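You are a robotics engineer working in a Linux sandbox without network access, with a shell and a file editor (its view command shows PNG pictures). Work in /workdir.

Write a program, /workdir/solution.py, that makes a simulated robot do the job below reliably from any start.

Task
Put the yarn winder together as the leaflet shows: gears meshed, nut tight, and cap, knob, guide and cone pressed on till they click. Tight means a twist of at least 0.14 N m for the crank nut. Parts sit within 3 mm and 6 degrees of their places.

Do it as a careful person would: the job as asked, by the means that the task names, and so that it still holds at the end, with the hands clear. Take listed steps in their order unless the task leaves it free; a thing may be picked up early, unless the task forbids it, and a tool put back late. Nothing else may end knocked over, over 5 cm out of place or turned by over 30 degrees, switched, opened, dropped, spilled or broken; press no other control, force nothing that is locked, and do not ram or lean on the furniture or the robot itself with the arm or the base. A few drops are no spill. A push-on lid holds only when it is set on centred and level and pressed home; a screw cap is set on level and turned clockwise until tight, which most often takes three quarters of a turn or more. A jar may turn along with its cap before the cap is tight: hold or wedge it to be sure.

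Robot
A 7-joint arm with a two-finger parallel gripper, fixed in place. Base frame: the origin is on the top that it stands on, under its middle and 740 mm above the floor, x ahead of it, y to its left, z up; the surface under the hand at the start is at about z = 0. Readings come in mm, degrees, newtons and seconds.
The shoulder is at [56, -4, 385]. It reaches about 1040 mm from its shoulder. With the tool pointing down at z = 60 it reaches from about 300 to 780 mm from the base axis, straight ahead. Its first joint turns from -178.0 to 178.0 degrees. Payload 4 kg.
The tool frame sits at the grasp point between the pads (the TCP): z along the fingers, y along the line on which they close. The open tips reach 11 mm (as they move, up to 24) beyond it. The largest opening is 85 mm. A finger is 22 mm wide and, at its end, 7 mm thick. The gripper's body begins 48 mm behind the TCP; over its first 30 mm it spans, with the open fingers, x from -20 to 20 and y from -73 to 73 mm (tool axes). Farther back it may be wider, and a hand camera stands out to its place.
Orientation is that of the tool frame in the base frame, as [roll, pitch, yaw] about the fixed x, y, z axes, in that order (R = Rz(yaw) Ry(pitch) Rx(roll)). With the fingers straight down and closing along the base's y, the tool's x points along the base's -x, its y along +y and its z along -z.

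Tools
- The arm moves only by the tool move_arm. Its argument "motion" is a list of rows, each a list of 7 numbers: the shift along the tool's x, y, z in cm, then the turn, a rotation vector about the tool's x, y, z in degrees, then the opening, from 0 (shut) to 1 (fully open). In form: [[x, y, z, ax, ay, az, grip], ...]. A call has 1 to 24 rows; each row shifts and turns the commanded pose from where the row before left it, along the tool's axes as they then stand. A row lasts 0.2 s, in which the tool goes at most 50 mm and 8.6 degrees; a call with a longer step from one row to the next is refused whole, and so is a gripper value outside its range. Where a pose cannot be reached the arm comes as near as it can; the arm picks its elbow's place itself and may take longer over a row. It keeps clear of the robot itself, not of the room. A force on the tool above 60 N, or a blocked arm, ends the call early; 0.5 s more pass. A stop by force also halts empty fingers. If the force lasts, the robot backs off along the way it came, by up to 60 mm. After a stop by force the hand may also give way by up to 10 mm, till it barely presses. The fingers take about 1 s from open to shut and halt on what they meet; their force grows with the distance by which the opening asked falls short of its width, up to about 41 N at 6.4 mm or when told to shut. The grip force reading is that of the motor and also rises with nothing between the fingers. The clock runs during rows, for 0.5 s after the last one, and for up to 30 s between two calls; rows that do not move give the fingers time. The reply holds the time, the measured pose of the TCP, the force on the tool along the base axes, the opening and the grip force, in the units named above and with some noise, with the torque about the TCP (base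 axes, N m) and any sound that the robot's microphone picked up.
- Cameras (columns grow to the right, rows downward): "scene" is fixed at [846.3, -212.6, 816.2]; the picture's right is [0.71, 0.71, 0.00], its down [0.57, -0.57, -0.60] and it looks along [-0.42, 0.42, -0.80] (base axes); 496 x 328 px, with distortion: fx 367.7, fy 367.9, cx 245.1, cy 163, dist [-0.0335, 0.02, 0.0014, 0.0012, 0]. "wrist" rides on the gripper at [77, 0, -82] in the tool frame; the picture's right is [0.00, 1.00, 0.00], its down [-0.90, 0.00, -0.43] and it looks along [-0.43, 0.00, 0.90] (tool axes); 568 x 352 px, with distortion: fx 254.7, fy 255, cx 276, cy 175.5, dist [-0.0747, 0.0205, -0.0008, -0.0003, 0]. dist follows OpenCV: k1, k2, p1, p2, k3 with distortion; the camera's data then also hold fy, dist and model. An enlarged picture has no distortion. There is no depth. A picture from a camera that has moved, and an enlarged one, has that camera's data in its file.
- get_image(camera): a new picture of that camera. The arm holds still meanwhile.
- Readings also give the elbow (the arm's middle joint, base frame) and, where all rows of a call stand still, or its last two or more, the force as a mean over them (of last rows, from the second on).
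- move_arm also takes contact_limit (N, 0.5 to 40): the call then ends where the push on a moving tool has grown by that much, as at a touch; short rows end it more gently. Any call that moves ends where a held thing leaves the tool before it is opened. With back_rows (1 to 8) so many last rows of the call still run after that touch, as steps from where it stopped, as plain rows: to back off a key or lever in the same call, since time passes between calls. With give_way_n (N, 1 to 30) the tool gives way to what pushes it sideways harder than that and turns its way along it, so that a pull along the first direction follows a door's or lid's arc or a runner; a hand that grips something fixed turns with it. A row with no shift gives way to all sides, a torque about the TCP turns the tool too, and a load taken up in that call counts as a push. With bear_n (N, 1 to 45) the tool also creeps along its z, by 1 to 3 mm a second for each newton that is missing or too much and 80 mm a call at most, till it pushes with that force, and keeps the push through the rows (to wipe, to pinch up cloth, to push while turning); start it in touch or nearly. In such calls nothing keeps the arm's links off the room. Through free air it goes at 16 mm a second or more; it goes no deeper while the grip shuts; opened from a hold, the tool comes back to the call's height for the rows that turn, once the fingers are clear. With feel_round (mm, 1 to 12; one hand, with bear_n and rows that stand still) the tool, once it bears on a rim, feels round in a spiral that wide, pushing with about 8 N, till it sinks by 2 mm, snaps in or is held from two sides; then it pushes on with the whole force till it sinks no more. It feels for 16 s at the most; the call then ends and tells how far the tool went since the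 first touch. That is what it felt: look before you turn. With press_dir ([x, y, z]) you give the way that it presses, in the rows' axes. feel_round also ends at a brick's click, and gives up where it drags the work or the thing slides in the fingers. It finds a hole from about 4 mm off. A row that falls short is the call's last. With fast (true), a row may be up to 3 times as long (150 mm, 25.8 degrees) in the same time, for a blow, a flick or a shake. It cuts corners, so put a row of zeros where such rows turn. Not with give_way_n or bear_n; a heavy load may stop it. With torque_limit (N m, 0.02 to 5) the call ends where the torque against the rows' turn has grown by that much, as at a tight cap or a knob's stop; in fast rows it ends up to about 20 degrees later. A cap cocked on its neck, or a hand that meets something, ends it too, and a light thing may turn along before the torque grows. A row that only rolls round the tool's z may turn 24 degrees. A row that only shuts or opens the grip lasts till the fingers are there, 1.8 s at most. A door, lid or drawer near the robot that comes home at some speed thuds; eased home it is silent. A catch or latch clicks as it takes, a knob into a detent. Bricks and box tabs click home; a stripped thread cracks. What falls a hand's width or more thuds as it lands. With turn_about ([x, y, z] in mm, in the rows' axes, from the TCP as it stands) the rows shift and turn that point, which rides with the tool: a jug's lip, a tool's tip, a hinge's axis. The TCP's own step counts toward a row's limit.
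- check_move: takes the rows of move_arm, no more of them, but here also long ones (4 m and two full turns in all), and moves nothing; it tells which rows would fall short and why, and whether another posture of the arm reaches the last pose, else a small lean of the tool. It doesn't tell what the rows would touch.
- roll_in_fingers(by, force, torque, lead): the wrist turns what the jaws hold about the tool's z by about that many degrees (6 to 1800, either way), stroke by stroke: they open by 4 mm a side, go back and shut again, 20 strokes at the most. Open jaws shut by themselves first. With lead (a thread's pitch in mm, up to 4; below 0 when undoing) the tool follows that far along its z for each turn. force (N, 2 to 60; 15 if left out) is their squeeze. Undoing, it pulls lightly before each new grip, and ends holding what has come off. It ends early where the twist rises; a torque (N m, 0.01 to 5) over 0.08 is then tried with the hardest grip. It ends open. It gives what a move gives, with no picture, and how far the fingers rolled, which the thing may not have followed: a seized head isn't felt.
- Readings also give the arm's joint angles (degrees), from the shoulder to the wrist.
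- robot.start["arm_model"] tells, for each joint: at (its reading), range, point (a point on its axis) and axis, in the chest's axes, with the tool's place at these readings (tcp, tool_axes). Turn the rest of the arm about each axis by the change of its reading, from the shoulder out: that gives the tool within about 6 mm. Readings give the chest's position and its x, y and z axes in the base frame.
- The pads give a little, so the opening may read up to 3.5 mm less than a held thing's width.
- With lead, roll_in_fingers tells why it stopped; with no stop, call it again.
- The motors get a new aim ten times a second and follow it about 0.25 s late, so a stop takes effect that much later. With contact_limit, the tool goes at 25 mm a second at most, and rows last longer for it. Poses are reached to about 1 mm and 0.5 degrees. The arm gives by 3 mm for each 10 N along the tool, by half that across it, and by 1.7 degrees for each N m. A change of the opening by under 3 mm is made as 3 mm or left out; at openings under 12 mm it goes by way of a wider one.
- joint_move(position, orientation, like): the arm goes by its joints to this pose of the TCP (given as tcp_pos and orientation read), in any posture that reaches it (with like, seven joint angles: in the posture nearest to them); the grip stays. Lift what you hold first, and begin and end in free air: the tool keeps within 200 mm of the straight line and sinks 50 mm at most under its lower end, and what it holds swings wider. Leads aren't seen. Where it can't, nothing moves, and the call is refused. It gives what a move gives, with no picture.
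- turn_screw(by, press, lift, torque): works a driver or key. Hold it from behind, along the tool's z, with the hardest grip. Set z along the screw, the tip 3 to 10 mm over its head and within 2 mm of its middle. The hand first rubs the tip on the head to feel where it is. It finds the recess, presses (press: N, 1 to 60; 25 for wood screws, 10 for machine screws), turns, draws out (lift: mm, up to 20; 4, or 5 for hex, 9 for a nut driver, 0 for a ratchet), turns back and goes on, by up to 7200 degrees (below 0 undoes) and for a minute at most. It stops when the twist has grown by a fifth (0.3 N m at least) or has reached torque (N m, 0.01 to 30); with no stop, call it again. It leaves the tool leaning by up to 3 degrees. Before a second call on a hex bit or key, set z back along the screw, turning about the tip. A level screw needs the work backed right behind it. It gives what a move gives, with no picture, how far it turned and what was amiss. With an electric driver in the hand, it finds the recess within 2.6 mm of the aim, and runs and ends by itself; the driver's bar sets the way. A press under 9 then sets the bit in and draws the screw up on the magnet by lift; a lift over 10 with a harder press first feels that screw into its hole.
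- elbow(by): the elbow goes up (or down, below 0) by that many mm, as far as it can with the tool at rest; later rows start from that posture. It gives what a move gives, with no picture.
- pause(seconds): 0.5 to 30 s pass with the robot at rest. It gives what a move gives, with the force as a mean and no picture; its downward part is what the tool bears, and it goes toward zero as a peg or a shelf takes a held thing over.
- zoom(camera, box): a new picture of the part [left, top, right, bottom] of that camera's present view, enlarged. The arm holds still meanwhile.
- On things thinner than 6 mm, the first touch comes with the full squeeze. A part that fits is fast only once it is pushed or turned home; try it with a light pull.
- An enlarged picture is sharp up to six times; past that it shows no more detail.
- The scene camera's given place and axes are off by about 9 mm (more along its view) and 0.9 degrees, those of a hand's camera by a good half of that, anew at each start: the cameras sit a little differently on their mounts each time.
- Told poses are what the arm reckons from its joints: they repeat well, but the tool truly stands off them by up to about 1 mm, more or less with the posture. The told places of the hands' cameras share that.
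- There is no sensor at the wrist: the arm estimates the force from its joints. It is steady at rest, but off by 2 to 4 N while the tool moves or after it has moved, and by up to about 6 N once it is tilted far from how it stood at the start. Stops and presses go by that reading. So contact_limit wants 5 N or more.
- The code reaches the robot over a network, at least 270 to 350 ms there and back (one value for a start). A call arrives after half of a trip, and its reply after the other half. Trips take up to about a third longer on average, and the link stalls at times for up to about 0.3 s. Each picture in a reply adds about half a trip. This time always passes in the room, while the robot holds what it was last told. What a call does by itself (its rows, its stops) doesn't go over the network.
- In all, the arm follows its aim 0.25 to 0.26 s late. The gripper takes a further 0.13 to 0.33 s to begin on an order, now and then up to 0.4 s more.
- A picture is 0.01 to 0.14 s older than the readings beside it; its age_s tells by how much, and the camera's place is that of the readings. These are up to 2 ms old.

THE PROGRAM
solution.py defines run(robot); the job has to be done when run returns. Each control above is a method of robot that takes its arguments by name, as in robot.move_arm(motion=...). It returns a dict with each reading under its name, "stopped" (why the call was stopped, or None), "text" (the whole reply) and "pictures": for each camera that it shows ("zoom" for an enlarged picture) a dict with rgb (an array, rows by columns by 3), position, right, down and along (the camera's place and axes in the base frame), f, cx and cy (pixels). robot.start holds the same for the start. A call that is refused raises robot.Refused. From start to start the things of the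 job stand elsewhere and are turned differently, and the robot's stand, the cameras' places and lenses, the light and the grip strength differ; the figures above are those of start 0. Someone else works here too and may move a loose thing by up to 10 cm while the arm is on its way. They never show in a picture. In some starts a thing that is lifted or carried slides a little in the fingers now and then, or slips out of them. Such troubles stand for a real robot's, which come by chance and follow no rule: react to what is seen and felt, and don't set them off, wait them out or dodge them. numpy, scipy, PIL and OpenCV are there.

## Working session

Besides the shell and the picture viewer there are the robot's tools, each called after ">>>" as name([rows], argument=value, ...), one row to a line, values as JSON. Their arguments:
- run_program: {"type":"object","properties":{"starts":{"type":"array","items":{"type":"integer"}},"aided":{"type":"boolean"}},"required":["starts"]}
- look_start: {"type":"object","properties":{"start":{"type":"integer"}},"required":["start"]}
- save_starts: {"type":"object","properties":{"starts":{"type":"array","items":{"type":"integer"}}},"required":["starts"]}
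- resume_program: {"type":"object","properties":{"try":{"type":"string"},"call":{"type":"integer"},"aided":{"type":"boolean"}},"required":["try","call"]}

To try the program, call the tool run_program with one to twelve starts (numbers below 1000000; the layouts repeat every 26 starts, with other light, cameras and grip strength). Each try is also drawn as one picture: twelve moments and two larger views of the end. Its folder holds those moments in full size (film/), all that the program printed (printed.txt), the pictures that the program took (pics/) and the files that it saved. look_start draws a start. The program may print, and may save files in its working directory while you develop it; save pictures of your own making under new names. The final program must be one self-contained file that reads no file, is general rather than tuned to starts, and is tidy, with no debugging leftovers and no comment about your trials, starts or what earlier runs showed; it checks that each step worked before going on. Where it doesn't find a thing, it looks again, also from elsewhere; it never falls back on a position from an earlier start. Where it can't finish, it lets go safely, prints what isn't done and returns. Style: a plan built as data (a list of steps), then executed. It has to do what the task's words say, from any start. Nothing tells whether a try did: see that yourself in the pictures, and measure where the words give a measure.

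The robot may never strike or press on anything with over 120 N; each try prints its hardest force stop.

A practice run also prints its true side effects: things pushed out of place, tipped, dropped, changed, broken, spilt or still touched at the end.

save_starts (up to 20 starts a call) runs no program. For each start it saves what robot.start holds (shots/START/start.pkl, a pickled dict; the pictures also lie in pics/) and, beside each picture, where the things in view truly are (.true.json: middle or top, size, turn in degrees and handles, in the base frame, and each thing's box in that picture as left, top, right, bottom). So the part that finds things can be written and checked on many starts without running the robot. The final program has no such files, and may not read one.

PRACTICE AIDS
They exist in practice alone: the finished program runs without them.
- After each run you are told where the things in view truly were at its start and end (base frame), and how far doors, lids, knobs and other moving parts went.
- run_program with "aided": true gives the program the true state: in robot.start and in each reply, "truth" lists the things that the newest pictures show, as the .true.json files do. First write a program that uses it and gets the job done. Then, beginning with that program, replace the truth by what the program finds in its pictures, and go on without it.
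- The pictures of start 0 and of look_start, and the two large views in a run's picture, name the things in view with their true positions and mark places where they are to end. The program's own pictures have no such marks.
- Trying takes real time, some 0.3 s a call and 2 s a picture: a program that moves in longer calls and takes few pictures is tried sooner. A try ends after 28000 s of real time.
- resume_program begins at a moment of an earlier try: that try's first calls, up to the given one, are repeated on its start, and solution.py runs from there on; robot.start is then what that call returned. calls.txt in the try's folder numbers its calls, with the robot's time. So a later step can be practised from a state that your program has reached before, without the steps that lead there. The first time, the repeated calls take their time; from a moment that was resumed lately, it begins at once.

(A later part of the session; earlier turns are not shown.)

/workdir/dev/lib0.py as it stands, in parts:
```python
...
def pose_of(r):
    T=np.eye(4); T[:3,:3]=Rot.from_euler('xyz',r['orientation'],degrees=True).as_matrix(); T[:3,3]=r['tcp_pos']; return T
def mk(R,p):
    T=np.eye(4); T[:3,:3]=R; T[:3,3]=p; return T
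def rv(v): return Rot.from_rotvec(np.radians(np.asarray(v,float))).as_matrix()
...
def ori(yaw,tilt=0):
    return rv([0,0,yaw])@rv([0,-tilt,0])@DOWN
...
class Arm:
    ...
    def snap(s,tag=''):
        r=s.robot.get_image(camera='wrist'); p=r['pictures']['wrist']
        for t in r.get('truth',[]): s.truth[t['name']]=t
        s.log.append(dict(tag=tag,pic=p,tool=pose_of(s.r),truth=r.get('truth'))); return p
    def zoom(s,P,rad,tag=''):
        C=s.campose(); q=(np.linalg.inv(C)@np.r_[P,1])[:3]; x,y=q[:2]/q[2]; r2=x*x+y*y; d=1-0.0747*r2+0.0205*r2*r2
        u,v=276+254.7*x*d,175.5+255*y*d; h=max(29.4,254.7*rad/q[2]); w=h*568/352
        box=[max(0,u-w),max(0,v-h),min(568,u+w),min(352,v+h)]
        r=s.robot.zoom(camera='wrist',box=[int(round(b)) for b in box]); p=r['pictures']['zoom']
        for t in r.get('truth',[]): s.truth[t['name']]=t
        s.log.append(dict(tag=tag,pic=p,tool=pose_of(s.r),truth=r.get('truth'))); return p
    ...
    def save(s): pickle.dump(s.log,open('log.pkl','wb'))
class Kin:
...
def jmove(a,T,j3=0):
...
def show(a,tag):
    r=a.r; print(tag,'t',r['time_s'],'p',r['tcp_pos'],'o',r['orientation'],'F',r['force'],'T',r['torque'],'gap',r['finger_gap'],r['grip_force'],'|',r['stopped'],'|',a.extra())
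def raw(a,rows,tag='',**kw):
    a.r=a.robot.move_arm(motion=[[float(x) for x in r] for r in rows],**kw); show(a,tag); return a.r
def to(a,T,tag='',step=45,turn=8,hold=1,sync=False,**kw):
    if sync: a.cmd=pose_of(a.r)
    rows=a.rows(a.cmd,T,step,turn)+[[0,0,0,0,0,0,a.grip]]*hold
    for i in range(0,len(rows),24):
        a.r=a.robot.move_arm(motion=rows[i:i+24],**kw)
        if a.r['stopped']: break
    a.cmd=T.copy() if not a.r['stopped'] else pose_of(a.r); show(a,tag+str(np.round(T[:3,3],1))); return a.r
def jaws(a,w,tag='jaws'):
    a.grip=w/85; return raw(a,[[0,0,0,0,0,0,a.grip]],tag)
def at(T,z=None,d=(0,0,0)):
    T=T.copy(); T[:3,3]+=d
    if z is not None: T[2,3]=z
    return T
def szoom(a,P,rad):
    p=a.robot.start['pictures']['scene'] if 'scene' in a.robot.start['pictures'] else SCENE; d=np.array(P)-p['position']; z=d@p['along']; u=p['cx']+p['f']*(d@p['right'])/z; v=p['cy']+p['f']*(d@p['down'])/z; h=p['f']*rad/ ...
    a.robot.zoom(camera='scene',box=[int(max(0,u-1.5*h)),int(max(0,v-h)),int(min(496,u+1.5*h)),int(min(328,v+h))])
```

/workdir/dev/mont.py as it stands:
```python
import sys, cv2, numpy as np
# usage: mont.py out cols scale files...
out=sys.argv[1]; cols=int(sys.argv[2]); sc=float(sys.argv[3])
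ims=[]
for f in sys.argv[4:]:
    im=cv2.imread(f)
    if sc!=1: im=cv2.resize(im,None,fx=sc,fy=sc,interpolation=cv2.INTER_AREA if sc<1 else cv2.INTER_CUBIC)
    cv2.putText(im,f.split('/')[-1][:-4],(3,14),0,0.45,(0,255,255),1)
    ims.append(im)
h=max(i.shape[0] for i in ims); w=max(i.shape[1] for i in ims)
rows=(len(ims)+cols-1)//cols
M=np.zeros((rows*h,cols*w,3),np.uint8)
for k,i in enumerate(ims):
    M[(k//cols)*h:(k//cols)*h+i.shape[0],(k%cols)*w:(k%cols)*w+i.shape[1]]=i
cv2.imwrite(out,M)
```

>>> run_program(starts=[1], aided=true)

```text
start 1: the program ran to its end; ended at 78 s after 50 calls; force stops 0; side effects: none; picture: runs/007_start1/film.png
truly, at the start (base frame, mm): small gear middle [408.0, 135.0, 27.0], turned -89.0 degrees; idler gear middle [320.0, 216.0, 12.0], turned -25.0 degrees; crank gear middle [504.0, 344.0, 13.0], turned 101.0 degrees; crank nut middle [911.0, 195.0, 8.0], turned -126.0 degrees; crank knob middle [776.0, -31.0, 9.0], turned 85.0 degrees; yarn guide middle [801.0, 264.0, 69.0], turned -6.0 degrees; winding cone middle [604.0, 126.0, 38.0], turned -49.0 degrees; peg block middle [752.0, 269.0, 17.0], turned -6.0 degrees; leaflet middle [480.0, 507.0, 133.0], turned 0.0 degrees
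truly, at the end (base frame, mm): small gear middle [480.0, 245.0, 45.0], turned -90.0 degrees; idler gear middle [525.0, 245.0, 39.0], turned -24.0 degrees; crank gear middle [593.0, 245.0, 31.0], turned 101.0 degrees; crank nut middle [911.0, 195.0, 8.0], turned -126.0 degrees; axle cap middle [624.0, 92.0, 8.0], turned 52.0 degrees; yarn guide middle [801.0, 264.0, 69.0], turned -6.0 degrees; winding cone middle [604.0, 126.0, 38.0], turned -49.0 degrees; peg block middle [752.0, 269.0, 17.0], turned -6.0 degrees; leaflet middle [480.0, 507.0, 133.0], turned 0.0 degrees
e force on the tool changed by as much as was asked; the commanded pose now lies on the row's line, as far along as the tool got | ["stopped in row 11: the force on the tool changed by as much as was asked; the commanded pose now lies on the row's line, as far along as the tool got"]
still t 55.0 p [525.6, 244.4, 62.9] o [-179.8, -0.1, -0.3] F [-0.2, -1.1, 1.4] T [0.03, 0.21, 0.04] gap 20.1 36.4 | None | ['mean force: [-0.19, -1.21, 1.47]']
jaws t 57.0 p [525.6, 245.1, 63.0] o [-179.8, -0.1, -0.3] F [-0.5, -1.5, 0.3] T [0.1, 0.1, 0.05] gap 34.7 0.1 | None | ['mean force: [-0.1, -1.56, 0.67]']
[525.5 245.4 130. ] t 58.5 p [525.8, 245.5, 130.7] o [-179.9, 0.1, 0.2] F [0.5, -1.2, 0.1] T [0.17, 0.22, 0.07] gap 34.7 0.0 | None | []
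over[505.3 344.2 130. ] t 60.1 p [505.1, 344.3, 129.7] o [179.7, 0.1, 9.9] F [0.4, 0.0, -0.9] T [-0.12, 0.32, 0.06] gap 34.7 0.0 | None | []
down[505.3 344.2  36. ] t 61.8 p [507.1, 346.0, 42.8] o [-179.5, -0.3, 9.9] F [-2.0, -2.3, 12.1] T [0.32, 0.09, 0.02] gap 34.7 1.0 | None | []
jaws t 63.4 p [507.2, 346.8, 41.5] o [-179.5, -0.2, 9.9] F [-0.9, 0.7, 9.1] T [-0.08, 0.09, 0.02] gap 22.0 36.2 | None | ['mean force: [-1.0, -0.26, 10.31]']
lift[505.3 344.2 130. ] t 65.4 p [505.2, 344.7, 130.1] o [-180.0, 0.2, 9.9] F [0.9, -1.0, -0.1] T [0.05, 0.3, -0.1] gap 22.0 37.2 | None | []
over[593.2 245.1 130. ] t 67.2 p [593.2, 245.5, 129.9] o [-180.0, 0.2, 9.9] F [1.0, -0.7, -1.0] T [-0.11, 0.22, 0.1] gap 22.0 36.7 | None | []
near[593.2 245.1  96. ] t 68.4 p [593.0, 245.3, 96.3] o [-180.0, 0.2, 9.9] F [0.2, 0.1, 1.2] T [-0.02, 0.14, -0.07] gap 22.0 37.1 | None | []
insert[593.2 245.1  51. ] t 72.1 p [593.4, 245.0, 59.5] o [-180.0, 0.2, 9.9] F [-0.9, -1.5, 2.2] T [0.09, 0.05, 0.07] gap 22.0 36.7 | stopped in row 12: the force on the tool changed by as much as was asked; the commanded pose now lies on the row's line, as far along as the tool got | ["stopped in row 12: the force on the tool changed by as much as was asked; the commanded pose now lies on the row's line, as far along as the tool got"]
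still t 73.6 p [593.4, 245.0, 59.5] o [-180.0, 0.2, 9.9] F [-0.8, -1.2, 1.8] T [0.07, 0.04, 0.07] gap 22.0 37.3 | None | ['mean force: [-0.8, -1.22, 1.85]']
jaws t 75.5 p [593.7, 243.6, 59.2] o [179.8, 0.2, 9.9] F [0.4, -2.8, 1.4] T [-0.16, 0.25, -0.01] gap 35.3 0.0 | None | ['mean force: [0.04, -2.64, 1.41]']
[593.2 245.1 130. ] t 76.9 p [592.5, 246.8, 130.7] o [-179.9, -0.1, 10.0] F [-1.2, -0.9, -0.1] T [0.11, 0.11, -0.04] gap 34.7 0.1 | None | []
```

```bash
cd /workdir; R=$(ls -d runs/* | tail -1); head -28 $R/printed.txt | cut -c1-330; python3 dev/mont.py out/m.png 3 0.8 $(ls $R/pics/*zoom.png | tail -9); cp $(ls $R/pics/*zoom.png | head -1) out/m2.png
```

```text
jm [480.  60. 150.] err [-0.4 -0.3 -0.4] [  8.  37.   0. 110.   0.  33.  -8.] [8.0, 36.7, 0.4, 110.0, -0.9, 33.3, -6.8] 8.4 [-0.3, -0.1, 1.8] None []
jaws t 10.4 p [479.8, 59.6, 149.7] o [-179.8, 0.1, 0.1] F [-0.5, 0.3, 1.9] T [-0.08, 0.0, -0.12] gap 19.5 0.1 | None | ['mean force: [-0.4, -0.01, 1.78]']
[480.  60.  35.] t 12.5 p [480.1, 60.0, 35.0] o [-179.8, 0.1, 0.1] F [-0.9, -1.5, 1.7] T [0.03, 0.0, 0.05] gap 19.5 0.1 | None | []
touch[480.  60.  15.] t 15.0 p [480.7, 60.0, 24.1] o [-179.8, 0.0, 0.1] F [0.5, -1.7, 1.2] T [0.19, 0.13, 0.09] gap 19.5 0.1 | stopped in row 9: the force on the tool changed by as much as was asked; the commanded pose now lies on the row's line, as far along as the tool got | ["stopped in row 9: the force on the tool changed by
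still t 16.4 p [480.6, 60.0, 24.1] o [-179.8, 0.0, 0.1] F [0.6, -1.7, 1.0] T [0.19, 0.12, 0.1] gap 19.5 0.0 | None | ['mean force: [0.54, -1.56, 1.05]']
up10 t 17.7 p [479.9, 60.1, 34.0] o [-179.8, 0.1, 0.1] F [-1.0, -1.0, 0.2] T [0.07, -0.04, 0.05] gap 19.5 0.0 | None | []
down15 t 20.1 p [480.3, 60.3, 24.2] o [-179.9, 0.0, 0.1] F [-3.0, -1.1, 12.5] T [-0.1, 0.27, 0.04] gap 20.1 1.1 | None | ['mean force: [-2.88, -1.14, 12.54]']
up15 t 21.7 p [479.9, 60.0, 33.7] o [-179.8, 0.1, 0.1] F [-1.3, -0.6, -1.4] T [0.08, -0.14, -0.19] gap 19.5 0.1 | None | ['mean force: [-0.86, -0.44, -0.74]']
[480.  60. 120.] t 23.1 p [479.6, 60.3, 120.4] o [179.8, -0.1, 0.1] F [0.6, -0.4, 1.8] T [-0.02, 0.19, -0.17] gap 19.5 0.0 | None | []
over[408.  135.6 130. ] t 24.7 p [408.2, 135.9, 130.1] o [179.7, -0.1, 0.1] F [-0.1, -0.9, 0.3] T [0.11, 0.1, -0.04] gap 45.0 0.1 | None | []
down[408.  135.6  46. ] t 26.1 p [408.3, 136.0, 45.6] o [179.7, 0.0, 0.1] F [-0.4, -0.8, 0.5] T [0.06, -0.02, 0.25] gap 45.0 0.1 | None | []
jaws t 27.9 p [408.3, 136.0, 45.8] o [179.8, -0.1, 0.1] F [-0.4, -0.9, 0.6] T [0.06, -0.01, 0.26] gap 18.9 36.9 | None | ['mean force: [-0.4, -0.96, 0.55]']
lift[408.  135.6 130. ] t 29.9 p [407.8, 136.0, 129.9] o [179.8, -0.1, 0.1] F [-0.3, -0.9, -0.3] T [0.1, -0.01, -0.06] gap 18.9 37.0 | None | []
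over[480.2 245.6 130. ] t 31.6 p [479.9, 246.5, 129.9] o [179.8, -0.1, 0.2] F [0.2, -0.5, -0.4] T [0.0, 0.16, 0.02] gap 18.9 37.5 | None | []
near[480.2 245.6 100. ] t 32.8 p [480.3, 246.3, 99.7] o [179.8, -0.1, 0.1] F [-1.2, -0.9, 0.9] T [0.1, 0.01, -0.03] gap 18.9 37.2 | None | []
insert[480.2 245.6  61. ] t 34.8 p [480.6, 245.6, 93.9] o [179.7, -0.1, 0.2] F [0.5, -1.6, -0.1] T [0.09, 0.29, 0.02] gap 18.9 36.9 | stopped in row 4: the force on the tool changed by as much as was asked; the commanded pose now lies on the row's line, as far along as the tool got | ["stopped in row 4: the force on the tool cha
still t 36.2 p [480.5, 245.5, 93.8] o [179.7, -0.1, 0.1] F [0.6, -1.5, -0.4] T [0.09, 0.31, 0.03] gap 18.9 36.7 | None | ['mean force: [0.64, -1.49, -0.51]']
jaws t 38.1 p [480.3, 246.0, 93.8] o [179.7, -0.1, 0.1] F [0.0, -1.2, -0.2] T [0.2, 0.15, 0.03] gap 34.7 0.0 | None | ['mean force: [0.22, -1.34, -0.17]']
[480.2 245.6 130. ] t 39.3 p [480.7, 245.6, 130.6] o [-179.8, 0.1, -0.4] F [0.4, -0.2, 1.2] T [-0.09, 0.18, -0.05] gap 34.7 0.0 | None | []
over[320.3 216.8 130. ] t 41.1 p [320.5, 217.0, 130.2] o [-179.8, 0.1, -0.4] F [-0.4, -0.7, 1.5] T [0.2, 0.06, 0.02] gap 45.0 0.1 | None | []
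down[320.3 216.8  36. ] t 42.8 p [320.1, 217.4, 36.0] o [-179.8, 0.2, -0.4] F [-0.8, -0.7, 0.9] T [-0.05, 0.02, -0.01] gap 45.0 0.1 | None | []
jaws t 44.8 p [320.0, 217.4, 36.3] o [-179.8, 0.2, -0.4] F [-0.9, -0.4, 0.9] T [-0.08, 0.09, -0.05] gap 20.1 37.2 | None | ['mean force: [-0.74, -0.62, 1.03]']
lift[320.3 216.8 130. ] t 46.9 p [320.7, 217.4, 130.6] o [-179.8, 0.2, -0.4] F [0.1, -0.8, -0.1] T [0.02, 0.13, -0.01] gap 20.1 36.3 | None | []
over[525.5 245.4 130. ] t 48.9 p [525.5, 244.8, 130.2] o [-179.8, -0.1, -0.3] F [1.0, -1.5, 1.2] T [0.01, 0.23, -0.11] gap 20.1 36.9 | None | []
near[525.5 245.4  92. ] t 50.2 p [525.4, 245.1, 92.0] o [-179.7, -0.1, -0.3] F [0.9, -0.4, 0.9] T [0.01, 0.22, -0.05] gap 20.1 36.7 | None | []
insert[525.5 245.4  51. ] t 53.5 p [525.6, 244.3, 62.9] o [-179.8, -0.1, -0.3] F [-0.5, -1.1, 1.7] T [0.04, 0.18, 0.03] gap 20.1 36.8 | stopped in row 11: the force on the tool changed by as much as was asked; the commanded pose now lies on the row's line, as far along as the tool got | ["stopped in row 11: the force on the tool
still t 55.0 p [525.6, 244.4, 62.9] o [-179.8, -0.1, -0.3] F [-0.2, -1.1, 1.4] T [0.03, 0.21, 0.04] gap 20.1 36.4 | None | ['mean force: [-0.19, -1.21, 1.47]']
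jaws t 57.0 p [525.6, 245.1, 63.0] o [-179.8, -0.1, -0.3] F [-0.5, -1.5, 0.3] T [0.1, 0.1, 0.05] gap 34.7 0.1 | None | ['mean force: [-0.1, -1.56, 0.67]']
```

```bash
cd /workdir; R=runs/007_start1; cat $R/calls.txt | tr '\n' ';'; python3 dev/mont.py out/m.png 3 0.8 $(ls $R/pics/*zoom.png | head -9)
```

```text
1 8.4 s joint_move;2 10.4 s move_arm;3 10.7 s zoom;4 12.5 s move_arm;5 15.0 s move_arm;6 16.4 s move_arm;7 17.7 s move_arm;8 20.1 s move_arm;9 21.7 s move_arm;10 23.1 s move_arm;11 24.7 s move_arm;12 26.1 s move_arm;13 27.9 s move_arm;14 28.3 s zoom;15 29.9 s move_arm;16 31.6 s move_arm;17 32.8 s move_arm;18 33.1 s zoom;19 34.8 s move_arm;20 36.2 s move_arm;21 36.5 s zoom;22 38.1 s move_arm;23 39.3 s move_arm;24 41.1 s move_arm;25 42.8 s move_arm;26 44.8 s move_arm;27 45.2 s zoom;28 46.9 s move_arm;29 48.9 s move_arm;30 50.2 s move_arm;31 50.5 s zoom;32 53.5 s move_arm;33 55.0 s move_arm;34 55.3 s zoom;35 57.0 s move_arm;36 58.5 s move_arm;37 60.1 s move_arm;38 61.8 s move_arm;39 63.4 s move_arm;40 63.6 s zoom;41 65.4 s move_arm;42 67.2 s move_arm;43 68.4 s move_arm;44 68.7 s zoom;45 72.1 s move_arm;46 73.6 s move_arm;47 73.9 s zoom;48 75.5 s move_arm;49 76.9 s move_arm;50 77.2 s get_image;
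```

View /workdir/out/m.png

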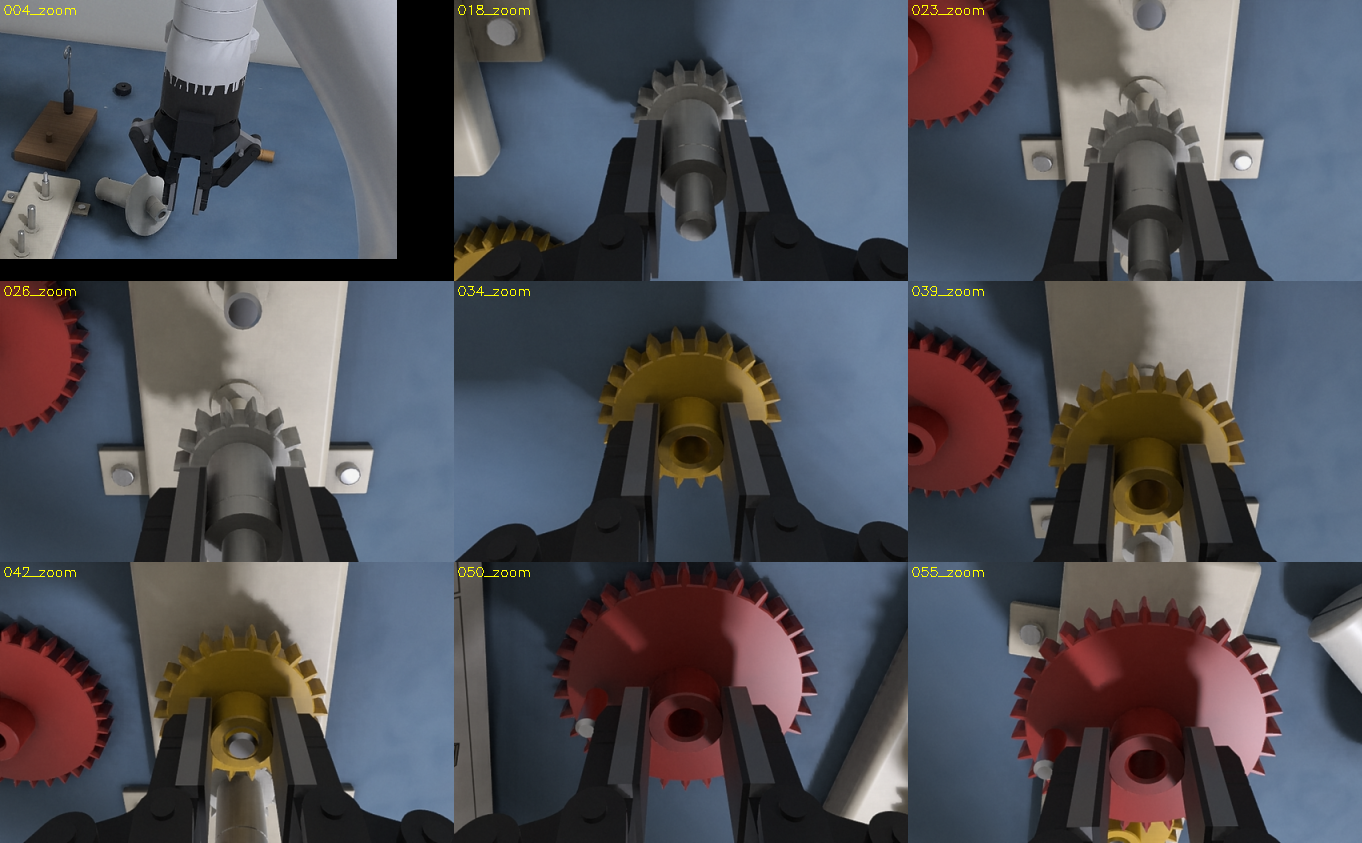

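```bash
cd /workdir; python3 - <<'E'
import pickle
s=pickle.load(open('shots/1/start.pkl','rb'))
open('dev/lib0.py','a').write("\nMODEL=%r\n"%{k:s[k] for k in ('arm_model','chest axes','chest position')}+"""
P1=(480.15,245.56);P2=(525.5,245.38);P3=(593.15,245.12);SK=(405.1,245.85)
def begin(robot,grip=None):
    a=Arm(robot); a.K=Kin(MODEL)
    if grip is not None: a.grip=grip
    return a
def still(a,n=3,tag='still',**kw): return raw(a,[[0,0,0,0,0,0,a.grip]]*n,tag,**kw)
def fine(a,T,n=2):
    for i in range(n):
        M=pose_of(a.r); C=a.cmd.copy(); C[:3,3]+=T[:3,3]-M[:3,3]; to(a,C,'fine')
def tp(R,G,zg): return mk(R,np.asarray(G,float)-R[:,2]*zg)
""")
E
sed -i 's/print(tag,.t.,r\[.time_s.\].*/print(tag,r["time_s"],r["tcp_pos"],r["orientation"],"F",r["force"],"T",r["torque"],"g",r["finger_gap"],r["grip_force"],[l[:200].replace("the commanded pose now lies on the row\x27s line, as far along as the tool got","") for l in a.extra() if not l.startswith("mean")])/' dev/lib0.py
cat > dev/e3.py <<'E'
def run(robot):
    a=begin(robot,0); R=ori(180); T=mk(R,[*P1,100]); a.cmd=T.copy()
    fine(a,T,3)
    C=a.cmd.copy()
    for z in (96,94,92,90,86): to(a,at(C,z),'push',step=2)
    to(a,at(C,60),'push',step=4,hold=0,contact_limit=12); still(a)
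    jaws(a,35); to(a,at(T,130),sync=True)
    def pick(xy,R,z,w):
        T=mk(R,[*xy,130]); a.grip=w/85; to(a,T,'over'); to(a,at(T,z),'down'); jaws(a,0); to(a,at(T,130),'lift'); return T
    pick((320.3,216.8),R,36,45); T=mk(R,[*P2,92]); to(a,at(T,130)); to(a,T); fine(a,T,1); C=a.cmd.copy()
    to(a,at(C,50),'push',step=4,hold=0,contact_limit=10)
    raw(a,[[0,0,0,0,0,2,0]]*4+[[0,0,0,0,0,0,0]]*3,'turn',bear_n=5)
    raw(a,[[0,0,0,0,0,-2,0]]*8+[[0,0,0,0,0,0,0]]*3,'turn',bear_n=5)
    still(a,6,'bear',bear_n=8)
    jaws(a,35); to(a,at(pose_of(a.r),130),sync=True)
    R=ori(130); pick((505.26,344.2),R,36,36); R=ori(190); T=mk(R,[*P3,96]); to(a,at(T,130)); to(a,at(T,96,(1.8,1.5,0))); C=a.cmd.copy()
    to(a,at(C,50),'push',step=4,hold=0,contact_limit=6)
    still(a,3,'feel',bear_n=10,feel_round=4)
    still(a,6,'bear',bear_n=8)
    jaws(a,35); to(a,at(pose_of(a.r),130),sync=True)
    a.zoom([*P2,30],80)
    # nut relay
    R=ori(193,-36); G=np.array([912,196,12.]); T=tp(R,G,18.5); a.grip=50/85
    to(a,at(a.cmd,200)); jmove(a,at(T,200)); to(a,at(T,120)); a.zoom(G,30); to(a,T); jaws(a,0); a.zoom(G,30); to(a,at(T,200))
    T=tp(R,[690,0,12],18.5); jmove(a,at(T,200)); to(a,at(T,d=(0,0,8))); to(a,at(T,d=(0,0,-4)),step=2,hold=0,contact_limit=5); jaws(a,45); to(a,at(T,120),sync=True)
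    R=ori(180); T=mk(R,[690,0,130]); to(a,T); a.zoom([690,0,8],30); to(a,at(T,26)); jaws(a,0); a.zoom([690,0,8],30); to(a,at(T,180))
    T=mk(ori(200+90),[*P3,180]); to(a,T); to(a,at(T,56+26+5)); fine(a,at(T,87),1); C=a.cmd.copy()
    to(a,at(C,60),'push',step=2,hold=0,contact_limit=6); a.zoom([*P3,55],30)
    for i in range(3):
        raw(a,[[0,0,0,0,0,15,0]]*4+[[0,0,0,0,0,0,0]],'screw',bear_n=5,torque_limit=0.2)
    a.zoom([*P3,55],30)
    for i in range(3):
        a.r=robot.roll_in_fingers(by=720,force=30,torque=0.2,lead=1.0); show(a,'roll'); a.zoom([*P3,55],30)
    a.snap(); a.save()
E
cat dev/lib0.py dev/e3.py > solution.py
```

```text
(no output)
```

>>> resume_program(try="runs/007_start1", call=17, aided=true)

```text
start 1: the program ran to its end; ended at 335 s after 72 calls; force stops 0; side effects: none; picture: runs/008_start1/film.png
truly, at the start (base frame, mm): small gear middle [408.0, 135.0, 27.0], turned -89.0 degrees; idler gear middle [320.0, 216.0, 12.0], turned -25.0 degrees; crank gear middle [504.0, 344.0, 13.0], turned 101.0 degrees; crank nut middle [911.0, 195.0, 8.0], turned -126.0 degrees; crank knob middle [776.0, -31.0, 9.0], turned 85.0 degrees; yarn guide middle [801.0, 264.0, 69.0], turned -6.0 degrees; winding cone middle [604.0, 126.0, 38.0], turned -49.0 degrees; peg block middle [752.0, 269.0, 17.0], turned -6.0 degrees; leaflet middle [480.0, 507.0, 133.0], turned 0.0 degrees
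truly, at the end (base frame, mm): small gear middle [480.0, 245.0, 45.0], turned -111.0 degrees; idler gear middle [525.0, 245.0, 30.0], turned -15.0 degrees; crank gear middle [593.0, 245.0, 31.0], turned 161.0 degrees; crank nut middle [593.0, 245.0, 50.0], turned -12.0 degrees; axle cap middle [624.0, 92.0, 8.0], turned 52.0 degrees; winding cone middle [604.0, 126.0, 38.0], turned -49.0 degrees; peg block middle [752.0, 269.0, 17.0], turned -6.0 degrees; leaflet middle [480.0, 507.0, 133.0], turned 0.0 degrees
 [-5.7, 39.3, 0.1, 106.5, -92.9, 11.0, 108.4] 118.6 [0.3, 0.4, 1.1] None []
[679.4  -2.4  35. ] 120.7 [679.5, -2.6, 35.0] [179.8, -36.2, 13.3] F [-0.9, 0.1, 1.1] T [-0.13, 0.38, 0.05] g 25.1 36.4 []
[679.4  -2.4  23. ] 122.9 [679.4, -2.5, 27.3] [179.8, -36.1, 13.3] F [0.0, 0.7, 1.2] T [-0.28, 0.42, 0.04] g 25.1 36.4 ['stopped in row 6: the force on the tool changed by as much as was asked; ']
jaws 124.4 [679.3, -2.5, 27.2] [179.8, -36.2, 13.3] F [-0.1, 0.4, 1.4] T [-0.25, 0.41, 0.06] g 45.3 0.1 []
[679.4  -2.4 120. ] 126.0 [679.7, -3.0, 120.5] [-179.9, -35.7, 12.7] F [-0.4, -0.3, 0.9] T [-0.07, 0.31, 0.18] g 45.3 0.0 []
[690.   0. 130.] 129.4 [690.5, 0.4, 130.0] [180.0, 0.4, -0.1] F [-0.4, 0.3, 1.6] T [-0.21, 0.0, 0.01] g 45.3 0.1 []
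[690.   0.  26.] 131.5 [689.8, -0.3, 25.5] [-179.9, 0.3, -0.1] F [-1.0, -1.2, 1.3] T [0.03, 0.04, -0.04] g 45.3 0.1 []
jaws 133.1 [689.6, -0.1, 25.6] [-179.9, 0.3, -0.1] F [-1.0, -1.2, 1.6] T [-0.01, 0.05, -0.04] g 26.0 36.5 []
[690.   0. 180.] 135.4 [690.9, -0.2, 180.3] [-179.9, 0.3, -0.1] F [0.8, -0.6, 0.2] T [0.04, 0.19, 0.1] g 26.0 37.0 []
[593.2 245.1 180. ] 139.2 [594.4, 244.6, 181.0] [-179.8, -0.2, 109.7] F [0.5, -0.7, 0.3] T [0.06, 0.11, -0.01] g 26.0 36.4 []
[593.2 245.1  87. ] 140.8 [593.4, 245.0, 87.4] [-179.8, -0.2, 109.6] F [0.5, -1.6, 0.7] T [0.08, 0.34, -0.06] g 26.0 36.8 []
fine[592.9 245.2  86.6] 142.1 [593.5, 245.1, 87.6] [-179.8, -0.2, 109.6] F [0.6, -1.5, 0.8] T [0.07, 0.35, -0.07] g 26.0 36.8 []
push[592.9 245.2  60. ] 144.5 [593.3, 245.4, 74.3] [-179.9, -0.1, 109.6] F [-1.1, -0.7, 1.1] T [0.01, 0.06, 0.08] g 25.7 37.2 ['stopped in row 8: the force on the tool changed by as much as was asked; ']
screw 147.5 [594.2, 245.1, 74.1] [-179.6, -0.1, 49.7] F [1.1, -0.2, 4.0] T [-0.15, 0.33, 0.07] g 25.7 37.2 []
screw 150.1 [594.5, 244.4, 73.8] [-179.8, 0.2, -10.3] F [-0.6, -2.1, 3.9] T [-0.08, 0.13, 0.21] g 25.7 37.1 []
screw 152.7 [593.7, 243.7, 73.6] [179.9, 0.3, -70.4] F [-3.2, -1.2, 5.1] T [-0.18, 0.01, -0.02] g 25.7 36.5 []
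roll 214.7 [593.5, 244.3, 72.2] [179.5, 0.2, -70.5] F [-1.0, -1.4, 0.5] T [0.1, 0.07, 0.18] g 38.4 0.0 ['fingers rolled: 720.0', 'strokes: 6']
roll 277.1 [593.6, 244.8, 70.7] [179.3, 0.5, -70.8] F [1.6, -2.0, 0.5] T [0.21, 0.51, -0.02] g 38.4 0.0 ['fingers rolled: 720.0', 'strokes: 6']
roll 334.0 [593.9, 244.7, 70.3] [-179.9, 1.4, 3.7] F [0.0, -2.5, 1.5] T [0.37, 0.07, -0.07] g 38.4 0.0 ['fingers rolled: 499.0', 'strokes: 6', 'stopped: the twist at the wrist rose to the torque asked for']
```

```bash
cd /workdir; R=$(ls -d runs/* | tail -1); echo $R; grep -vE "^(over|lift|down|jm)" $R/printed.txt | head -42| cut -c1-330; python3 dev/mont.py out/m.png 4 0.7 $(ls $R/pics/*zoom.png | tail -10)
```

```text
runs/008_start1
fine[480.1 244.7 100.3] 34.0 [480.3, 245.3, 99.5] [179.8, -0.1, 0.1] F [-0.7, 0.1, 0.5] T [-0.04, 0.09, -0.02] g 18.9 37.1 []
fine[479.9 245.  100.8] 35.2 [480.3, 245.3, 100.8] [179.8, -0.1, 0.1] F [-2.0, -0.4, 1.3] T [0.03, -0.18, -0.1] g 18.9 36.5 []
fine[479.8 245.2 100. ] 36.5 [480.2, 245.2, 99.5] [179.8, -0.1, 0.1] F [-0.4, -0.1, 0.9] T [0.0, 0.04, 0.05] g 18.9 37.0 []
push[479.8 245.2  96. ] 37.9 [480.5, 246.0, 95.8] [179.8, -0.1, 0.1] F [-1.2, -0.6, 1.2] T [0.07, -0.09, -0.06] g 18.9 36.8 []
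push[479.8 245.2  94. ] 39.1 [480.5, 245.8, 94.1] [179.7, -0.1, 0.1] F [-0.7, -1.3, 2.0] T [0.01, 0.04, 0.1] g 18.9 37.1 []
push[479.8 245.2  92. ] 40.4 [480.5, 245.7, 94.0] [179.7, -0.1, 0.1] F [-1.4, -1.8, 5.4] T [-0.03, 0.07, 0.12] g 18.9 37.4 []
push[479.8 245.2  90. ] 41.6 [480.3, 245.4, 89.0] [179.7, 0.0, 0.1] F [-0.3, 0.0, 1.5] T [-0.3, 0.15, 0.06] g 18.9 37.4 []
push[479.8 245.2  86. ] 43.0 [480.2, 245.3, 86.0] [179.5, -0.1, 0.1] F [-0.3, -4.1, 0.3] T [0.05, 0.12, 0.16] g 18.9 36.7 []
push[479.8 245.2  60. ] 45.2 [480.4, 245.4, 63.7] [179.7, -0.1, 0.1] F [-4.1, -6.4, 9.6] T [0.15, 0.05, 0.0] g 18.9 36.9 []
still 46.6 [480.4, 245.4, 63.7] [179.7, -0.1, 0.1] F [-3.9, -6.3, 9.5] T [0.18, 0.07, -0.03] g 18.9 36.9 []
jaws 48.4 [480.4, 245.3, 63.7] [179.7, -0.1, 0.1] F [-1.5, -2.4, 1.6] T [0.35, -0.01, -0.09] g 34.7 0.1 []
[480.2 245.6 130. ] 49.8 [480.0, 246.2, 126.7] [-179.7, 0.0, -0.1] F [-0.4, -1.4, 1.2] T [0.03, 0.26, -0.07] g 34.7 0.1 []
jaws 55.4 [320.1, 218.0, 34.2] [-180.0, 0.0, -0.1] F [-0.9, -0.3, 6.3] T [-0.03, -0.05, -0.06] g 20.1 36.7 []
[525.5 245.4 130. ] 59.1 [525.1, 245.6, 126.2] [-179.9, 0.0, -0.1] F [0.6, -0.7, 0.8] T [0.02, 0.21, 0.0] g 20.1 36.4 []
[525.5 245.4  92. ] 60.4 [525.1, 245.2, 88.2] [-179.9, 0.0, -0.1] F [0.4, -0.2, 2.3] T [-0.04, 0.12, -0.01] g 20.1 36.8 []
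fine[525.9 245.6  95.8] 61.6 [525.0, 245.2, 92.1] [-179.9, 0.0, -0.1] F [-0.1, -0.2, 1.1] T [-0.04, 0.25, -0.01] g 20.1 36.6 []
push[525.9 245.6  50. ] 64.5 [524.8, 245.0, 61.9] [-179.9, 0.1, -0.1] F [-1.4, 0.1, 2.8] T [-0.39, 0.07, 0.03] g 20.1 36.7 ['stopped in row 10: the force on the tool changed by as much as was asked; ']
turn 66.8 [524.8, 245.0, 56.8] [179.8, 0.1, -8.0] F [-2.4, -4.2, 1.5] T [0.17, 0.06, 0.08] g 20.1 36.8 []
turn 69.8 [525.1, 244.9, 52.1] [179.8, 0.2, 7.5] F [-0.5, -4.2, 4.2] T [-0.07, 0.54, -0.08] g 20.1 37.0 []
bear 71.8 [525.1, 244.9, 52.1] [179.8, 0.2, 7.5] F [-1.3, -4.4, 6.1] T [-0.09, 0.51, -0.11] g 20.1 36.5 []
jaws 73.7 [525.1, 244.9, 52.1] [179.9, 0.1, 7.5] F [0.9, -1.4, 0.6] T [0.1, 0.42, -0.05] g 34.7 0.0 []
[525.1 244.9 130. ] 75.0 [524.7, 245.6, 128.1] [179.9, 0.0, 7.5] F [0.0, -0.2, 1.4] T [0.03, 0.18, 0.04] g 34.7 0.1 []
jaws 80.9 [504.6, 344.3, 34.4] [-179.7, 0.1, -49.5] F [2.0, 0.0, 2.5] T [-0.02, 0.26, -0.11] g 22.0 36.9 []
[593.2 245.1 130. ] 85.3 [593.1, 245.5, 127.8] [-179.8, -0.1, 10.3] F [1.2, -0.4, -0.1] T [-0.03, 0.39, 0.14] g 22.0 37.4 []
[594.9 246.6  96. ] 86.5 [595.1, 247.5, 93.9] [-179.8, -0.1, 10.4] F [-1.7, -0.1, 2.2] T [0.02, -0.1, -0.08] g 22.0 36.8 []
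push[594.9 246.6  50. ] 88.7 [594.6, 246.6, 76.8] [-179.8, 0.0, 10.4] F [-0.6, -0.2, 3.4] T [-0.11, 0.17, 0.04] g 22.0 36.8 ['stopped in row 7: the force on the tool changed by as much as was asked; ']
feel 95.1 [592.8, 244.9, 52.2] [179.9, -0.1, 10.3] F [-1.5, -2.7, 0.9] T [0.28, 0.02, 0.22] g 22.0 37.3 ['the tool went since the first touch: [-2.1, -1.8, -24.7]', 'stopped in row 3: it sank and bears again, or is held from two sides; the commanded pose is now the measured one']
bear 97.1 [593.2, 245.0, 52.1] [-180.0, -0.2, 10.4] F [-5.1, -4.2, 9.1] T [0.32, 0.05, 0.25] g 22.0 36.1 []
jaws 98.9 [593.0, 245.0, 52.1] [179.9, -0.2, 10.3] F [-0.1, -1.2, 0.8] T [0.11, 0.27, 0.1] g 34.7 0.0 []
[593. 245. 130.] 100.3 [593.1, 244.4, 125.6] [179.9, -0.2, 10.3] F [-1.0, -0.4, 1.4] T [-0.07, 0.05, -0.23] g 34.7 0.0 []
[593. 245. 200.] 102.2 [592.8, 244.4, 196.0] [179.9, -0.2, 10.3] F [-0.2, -0.9, 0.9] T [-0.03, 0.13, -0.05] g 49.9 0.0 []
[901.4 193.6 120. ] 106.0 [901.2, 193.3, 120.4] [179.9, -35.8, 13.2] F [1.4, -0.3, -0.4] T [0.02, 0.42, 0.09] g 49.9 0.0 []
[901.4 193.6  27. ] 108.3 [901.6, 193.6, 27.2] [179.9, -35.9, 13.2] F [1.0, -0.2, 1.2] T [-0.24, 0.53, 0.11] g 49.9 0.1 []
jaws 109.9 [901.5, 193.7, 27.3] [179.9, -35.8, 13.2] F [1.1, -0.9, 1.3] T [-0.2, 0.57, 0.12] g 25.1 37.0 []
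[901.4 193.6 200. ] 112.2 [901.8, 193.9, 200.2] [179.8, -35.8, 13.2] F [-1.6, -0.1, 2.0] T [-0.19, 0.36, 0.06] g 25.1 36.9 []
[679.4  -2.4  35. ] 120.7 [679.5, -2.6, 35.0] [179.8, -36.2, 13.3] F [-0.9, 0.1, 1.1] T [-0.13, 0.38, 0.05] g 25.1 36.4 []
[679.4  -2.4  23. ] 122.9 [679.4, -2.5, 27.3] [179.8, -36.1, 13.3] F [0.0, 0.7, 1.2] T [-0.28, 0.42, 0.04] g 25.1 36.4 ['stopped in row 6: the force on the tool changed by as much as was asked; ']
jaws 124.4 [679.3, -2.5, 27.2] [179.8, -36.2, 13.3] F [-0.1, 0.4, 1.4] T [-0.25, 0.41, 0.06] g 45.3 0.1 []
[679.4  -2.4 120. ] 126.0 [679.7, -3.0, 120.5] [-179.9, -35.7, 12.7] F [-0.4, -0.3, 0.9] T [-0.07, 0.31, 0.18] g 45.3 0.0 []
[690.   0. 130.] 129.4 [690.5, 0.4, 130.0] [180.0, 0.4, -0.1] F [-0.4, 0.3, 1.6] T [-0.21, 0.0, 0.01] g 45.3 0.1 []
[690.   0.  26.] 131.5 [689.8, -0.3, 25.5] [-179.9, 0.3, -0.1] F [-1.0, -1.2, 1.3] T [0.03, 0.04, -0.04] g 45.3 0.1 []
jaws 133.1 [689.6, -0.1, 25.6] [-179.9, 0.3, -0.1] F [-1.0, -1.2, 1.6] T [-0.01, 0.05, -0.04] g 26.0 36.5 []
```

```bash
cd /workdir
tail -3 runs/008_start1/calls.txt; cat > dev/e4.py <<'E'
inv=np.linalg.inv
def grasp(B,s,beta,zg,camtop=True):
    ax=B[:3,2]; up=np.array([0,0,1.])-ax*ax[2]; up/=np.linalg.norm(up); b=np.radians(beta)
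    z=-(ax*np.cos(b)+up*np.sin(b)); x=-ax*np.sin(b)+up*np.cos(b)
    if not camtop: x=-x
    return tp(np.array([x,np.cross(z,x),z]).T,B[:3,3]+ax*s,zg)
def press(a,C,zs):
    for z in zs: to(a,at(C,z),'press',step=2)
def run(robot):
    global SCENE
    SCENE=dict(position=np.array([-131.4,52.9,626.5]),**SC)
    a=begin(robot,40/85); to(a,at(a.cmd,220))
    T=mk(ori(110),[480,60,200]); jmove(a,T); szoom(a,[480,70,290],120)
    T=mk(ori(100,30),[480,330,170]); jmove(a,T); a.zoom([620,435,40],60); a.zoom([570,435,40],10); to(a,at(T,230))
    # guide
    R=ori(200,-45); T=tp(R,[801.5,264,42],12); jmove(a,at(T,230,(-60,-20,0))); to(a,at(T,d=-R[:,2]*60)); a.snap(); to(a,T); jaws(a,0); a.snap(); to(a,at(T,d=(0,0,30)),step=10); to(a,at(T,230))
    H=inv(T)@mk(p=[801.5,264,4],R=np.eye(3))
    T=mk(rv([0,0,-90]),[*SK,20])@inv(H); jmove(a,at(T,230)); to(a,at(T,d=(0,0,22))); a.snap(); z=T[2,3]
    to(a,at(T,z-5),'touch',step=3,hold=0,contact_limit=6); C=a.cmd.copy(); press(a,C,C[2,3]-np.arange(3,20,3)); a.snap(); to(a,at(C,a.r['tcp_pos'][2]+1.5),'pull'); jaws(a,40); a.snap()
    to(a,at(a.cmd,d=-a.cmd[:3,2]*60)); to(a,at(a.cmd,230))
    # cone to peg
    To=np.array([[-0.34,-0.6,0.72,564.91],[0.39,0.61,0.69,86.63],[-0.86,0.52,0.03,40.13],[0,0,0,1]]); u,_,v=np.linalg.svd(To[:3,:3]); To[:3,:3]=u@v
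    B=To@mk(rv([0,22,0]),[0,0,24]); T=grasp(B,40,70,10); print(T); a.grip=60/85; jaws(a,60)
    if jmove(a,at(T,230)) is None: return
    to(a,at(T,d=(0,0,60))); to(a,T); jaws(a,0); a.snap(); to(a,at(T,230)); H=inv(T)@To; print('H',H.tolist())
    P=mk(rv([0,0,20]),[-25+To[0,3],-100+To[1,3],To[2,3]]); P[:3,:3]=P[:3,:3]@To[:3,:3]; T=P@inv(H); to(a,at(T,230)); to(a,at(T,d=(0,0,8))); to(a,at(T,d=(0,0,-4)),step=2,hold=0,contact_limit=5); jaws(a,60); to(a,at(T,230)); a.snap()
    # cap
    R=ori(180); T=mk(R,[624.5,92.4,230]); jaws(a,40); jmove(a,T); to(a,at(T,26)); jaws(a,0); a.snap(); to(a,at(T,130))
    T=mk(R,[*P2,130]); to(a,T); to(a,at(T,83)); to(a,at(T,60),'touch',step=3,hold=0,contact_limit=6); C=a.cmd.copy(); press(a,C,C[2,3]-np.arange(3,20,3)); a.snap(); to(a,at(C,a.r['tcp_pos'][2]+1.5),'pull'); jaws(a,40); to(a,at(T,230)); a.snap()
    # knob
    ax=np.array([.08,.997,0]); Tk=mk(np.array([[0,0,-1],np.cross(ax,[0,0,-1]),ax]).T,[774.7,-50.56,8.5]); T=grasp(Tk,27,60,19,False); print(T)
    if jmove(a,at(T,230)) is None: return
    to(a,at(T,d=(0,0,50))); to(a,T); jaws(a,0); a.snap(); to(a,at(T,230)); H=inv(T)@Tk
    pin=np.array(P3)+28*np.array([np.cos(np.radians(161)),np.sin(np.radians(161))])
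    T=mk(rv([0,0,50]),[*pin,28])@inv(H); print(T)
    if jmove(a,at(T,230)) is None: return
    to(a,at(T,d=(0,0,22))); a.snap(); z=T[2,3]
    to(a,at(T,z-5),'touch',step=3,hold=0,contact_limit=6); C=a.cmd.copy(); press(a,C,C[2,3]-np.arange(3,20,3)); a.snap(); to(a,at(C,a.r['tcp_pos'][2]+1.5),'pull'); jaws(a,30); to(a,at(T,230)); a.snap()
    a.save()
E
python3 - <<'E'
import pickle
p=pickle.load(open('/workdir/shots/1/start.pkl','rb'))['pictures']['scene']
open('/workdir/dev/lib0.py','a').write("SC=dict(f=%r,cx=%r,cy=%r,right=np.array(%r),down=np.array(%r),along=np.array(%r))\n"%(p['f'],p['cx'],p['cy'],p['right'].tolist(),p['down'].tolist(),p['along'].tolist()))
E
sed -i "s/p=a.robot.start\['pictures'\]\['scene'\] if 'scene' in a.robot.start\['pictures'\] else SCENE/p=SCENE/" dev/lib0.py; cat dev/lib0.py dev/e4.py > solution.py
```

```text
87 334.0 s roll_in_fingers
88 334.3 s zoom
89 334.8 s get_image
```

>>> resume_program(try="runs/008_start1", call=87, aided=true)

```text
start 1: the program ran to its end; ended at 448 s after 64 calls; force stops 0; side effects: none; picture: runs/009_start1/film.png
truly, at the start (base frame, mm): small gear middle [408.0, 135.0, 27.0], turned -89.0 degrees; idler gear middle [320.0, 216.0, 12.0], turned -25.0 degrees; crank gear middle [504.0, 344.0, 13.0], turned 101.0 degrees; crank nut middle [911.0, 195.0, 8.0], turned -126.0 degrees; crank knob middle [776.0, -31.0, 9.0], turned 85.0 degrees; yarn guide middle [801.0, 264.0, 69.0], turned -6.0 degrees; winding cone middle [604.0, 126.0, 38.0], turned -49.0 degrees; peg block middle [752.0, 269.0, 17.0], turned -6.0 degrees; leaflet middle [480.0, 507.0, 133.0], turned 0.0 degrees
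truly, at the end (base frame, mm): small gear middle [480.0, 245.0, 45.0], turned -111.0 degrees; idler gear middle [526.0, 245.0, 30.0], turned -15.0 degrees; crank gear middle [593.0, 245.0, 31.0], turned 161.0 degrees; crank nut middle [593.0, 245.0, 50.0], turned -12.0 degrees; axle cap middle [525.0, 245.0, 51.0], turned 47.0 degrees; crank knob middle [776.0, -31.0, 9.0], turned 85.0 degrees; yarn guide middle [406.0, 245.0, 82.0], turned -96.0 degrees; winding cone middle [563.0, 37.0, 38.0], turned -30.0 degrees; leaflet middle [480.0, 507.0, 133.0], turned 0.0 degrees; peg block middle [752.0, 269.0, 17.0], turned -6.0 degrees
60.8, 51.1, 229.7] [179.9, -37.1, -104.5] F [0.7, -1.1, 0.2] T [0.0, 0.18, -0.18] g 40.0 0.0 []
jm [624.5  92.4 230. ] err [-0.3  0.2 -0.2] [ 9. 44.  0. 73.  0. 62. -9.] [8.9, 44.2, -0.3, 73.7, 0.1, 62.0, -9.5] 422.2 [-0.4, -1.0, 0.2] None []
[624.5  92.4  26. ] 424.2 [624.0, 92.9, 25.9] [-179.9, 0.0, -0.2] F [-0.3, -1.9, 1.2] T [0.16, 0.1, -0.02] g 40.0 0.1 []
jaws 425.8 [624.1, 92.9, 26.3] [-179.9, -0.1, -0.2] F [-0.3, -1.5, 1.5] T [0.08, 0.11, 0.0] g 17.7 37.1 []
[624.5  92.4 130. ] 427.9 [623.7, 92.3, 130.6] [-179.9, -0.1, -0.2] F [0.3, -1.2, 0.2] T [0.01, 0.28, 0.01] g 17.7 36.9 []
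[525.5 245.4 130. ] 429.9 [525.4, 245.6, 130.8] [-179.8, -0.1, -0.2] F [1.4, -2.0, 1.2] T [0.08, 0.39, -0.07] g 17.7 37.0 []
[525.5 245.4  83. ] 431.3 [525.5, 245.4, 82.9] [-179.9, -0.1, -0.2] F [-0.9, -0.3, 1.4] T [-0.12, 0.04, 0.15] g 17.7 37.8 []
touch[525.5 245.4  60. ] 433.6 [525.2, 244.8, 70.4] [-179.9, -0.1, -0.2] F [-0.4, -0.4, 2.1] T [-0.11, 0.13, 0.14] g 17.7 37.0 ['stopped in row 7: the force on the tool changed by as much as was asked; ']
press[525.2 244.8  67.4] 435.1 [525.4, 244.8, 70.2] [-179.9, -0.1, -0.2] F [-1.9, -1.1, 7.2] T [-0.16, 0.16, 0.16] g 17.7 37.3 []
press[525.2 244.8  64.4] 436.5 [525.2, 244.7, 68.9] [-179.9, 0.0, -0.2] F [-4.2, -3.7, 11.6] T [0.04, 0.19, 0.14] g 17.7 36.8 ['heard: snap']
press[525.2 244.8  61.4] 437.9 [525.2, 244.8, 68.8] [-179.9, -0.1, -0.3] F [-5.1, -5.6, 17.0] T [0.06, 0.27, 0.14] g 17.7 37.4 []
press[525.2 244.8  58.4] 439.2 [525.3, 244.8, 68.6] [-180.0, -0.1, -0.2] F [-7.5, -6.7, 22.3] T [0.03, 0.16, 0.14] g 17.7 36.8 []
press[525.2 244.8  55.4] 440.8 [526.1, 244.7, 66.5] [-180.0, -0.1, -0.2] F [-8.1, -7.8, 24.6] T [0.13, 0.12, 0.16] g 17.7 36.3 []
press[525.2 244.8  52.4] 442.2 [526.1, 244.7, 65.8] [-179.9, -0.1, -0.2] F [-9.2, -8.5, 28.8] T [0.08, 0.23, 0.16] g 17.7 37.0 []
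pull[525.2 244.8  67.3] 443.9 [526.1, 244.7, 65.8] [-179.9, -0.3, -0.2] F [1.7, -3.2, -0.2] T [0.2, -0.06, 0.15] g 17.7 36.1 []
jaws 445.4 [525.4, 245.3, 66.8] [-180.0, 0.2, -0.2] F [1.6, -1.0, 1.1] T [0.08, 0.25, 0.08] g 39.7 0.1 []
[525.5 245.4 230. ] 447.3 [525.9, 246.4, 230.1] [-179.9, 0.0, 0.3] F [0.5, -1.0, 0.2] T [0.05, 0.33, 0.03] g 39.7 0.1 []
[[ 6.92820323e-02  9.97000000e-01 -4.00000000e-02  7.77620000e+02]
 [ 8.63427328e-01 -8.00000000e-02 -4.98500000e-01 -1.41695000e+01]
 [-5.00000000e-01  0.00000000e+00 -8.66025404e-01  2.49544827e+01]
 [ 0.00000000e+00  0.00000000e+00  0.00000000e+00  1.00000000e+00]]
no ik [777.62   -14.1695 230.    ]
```

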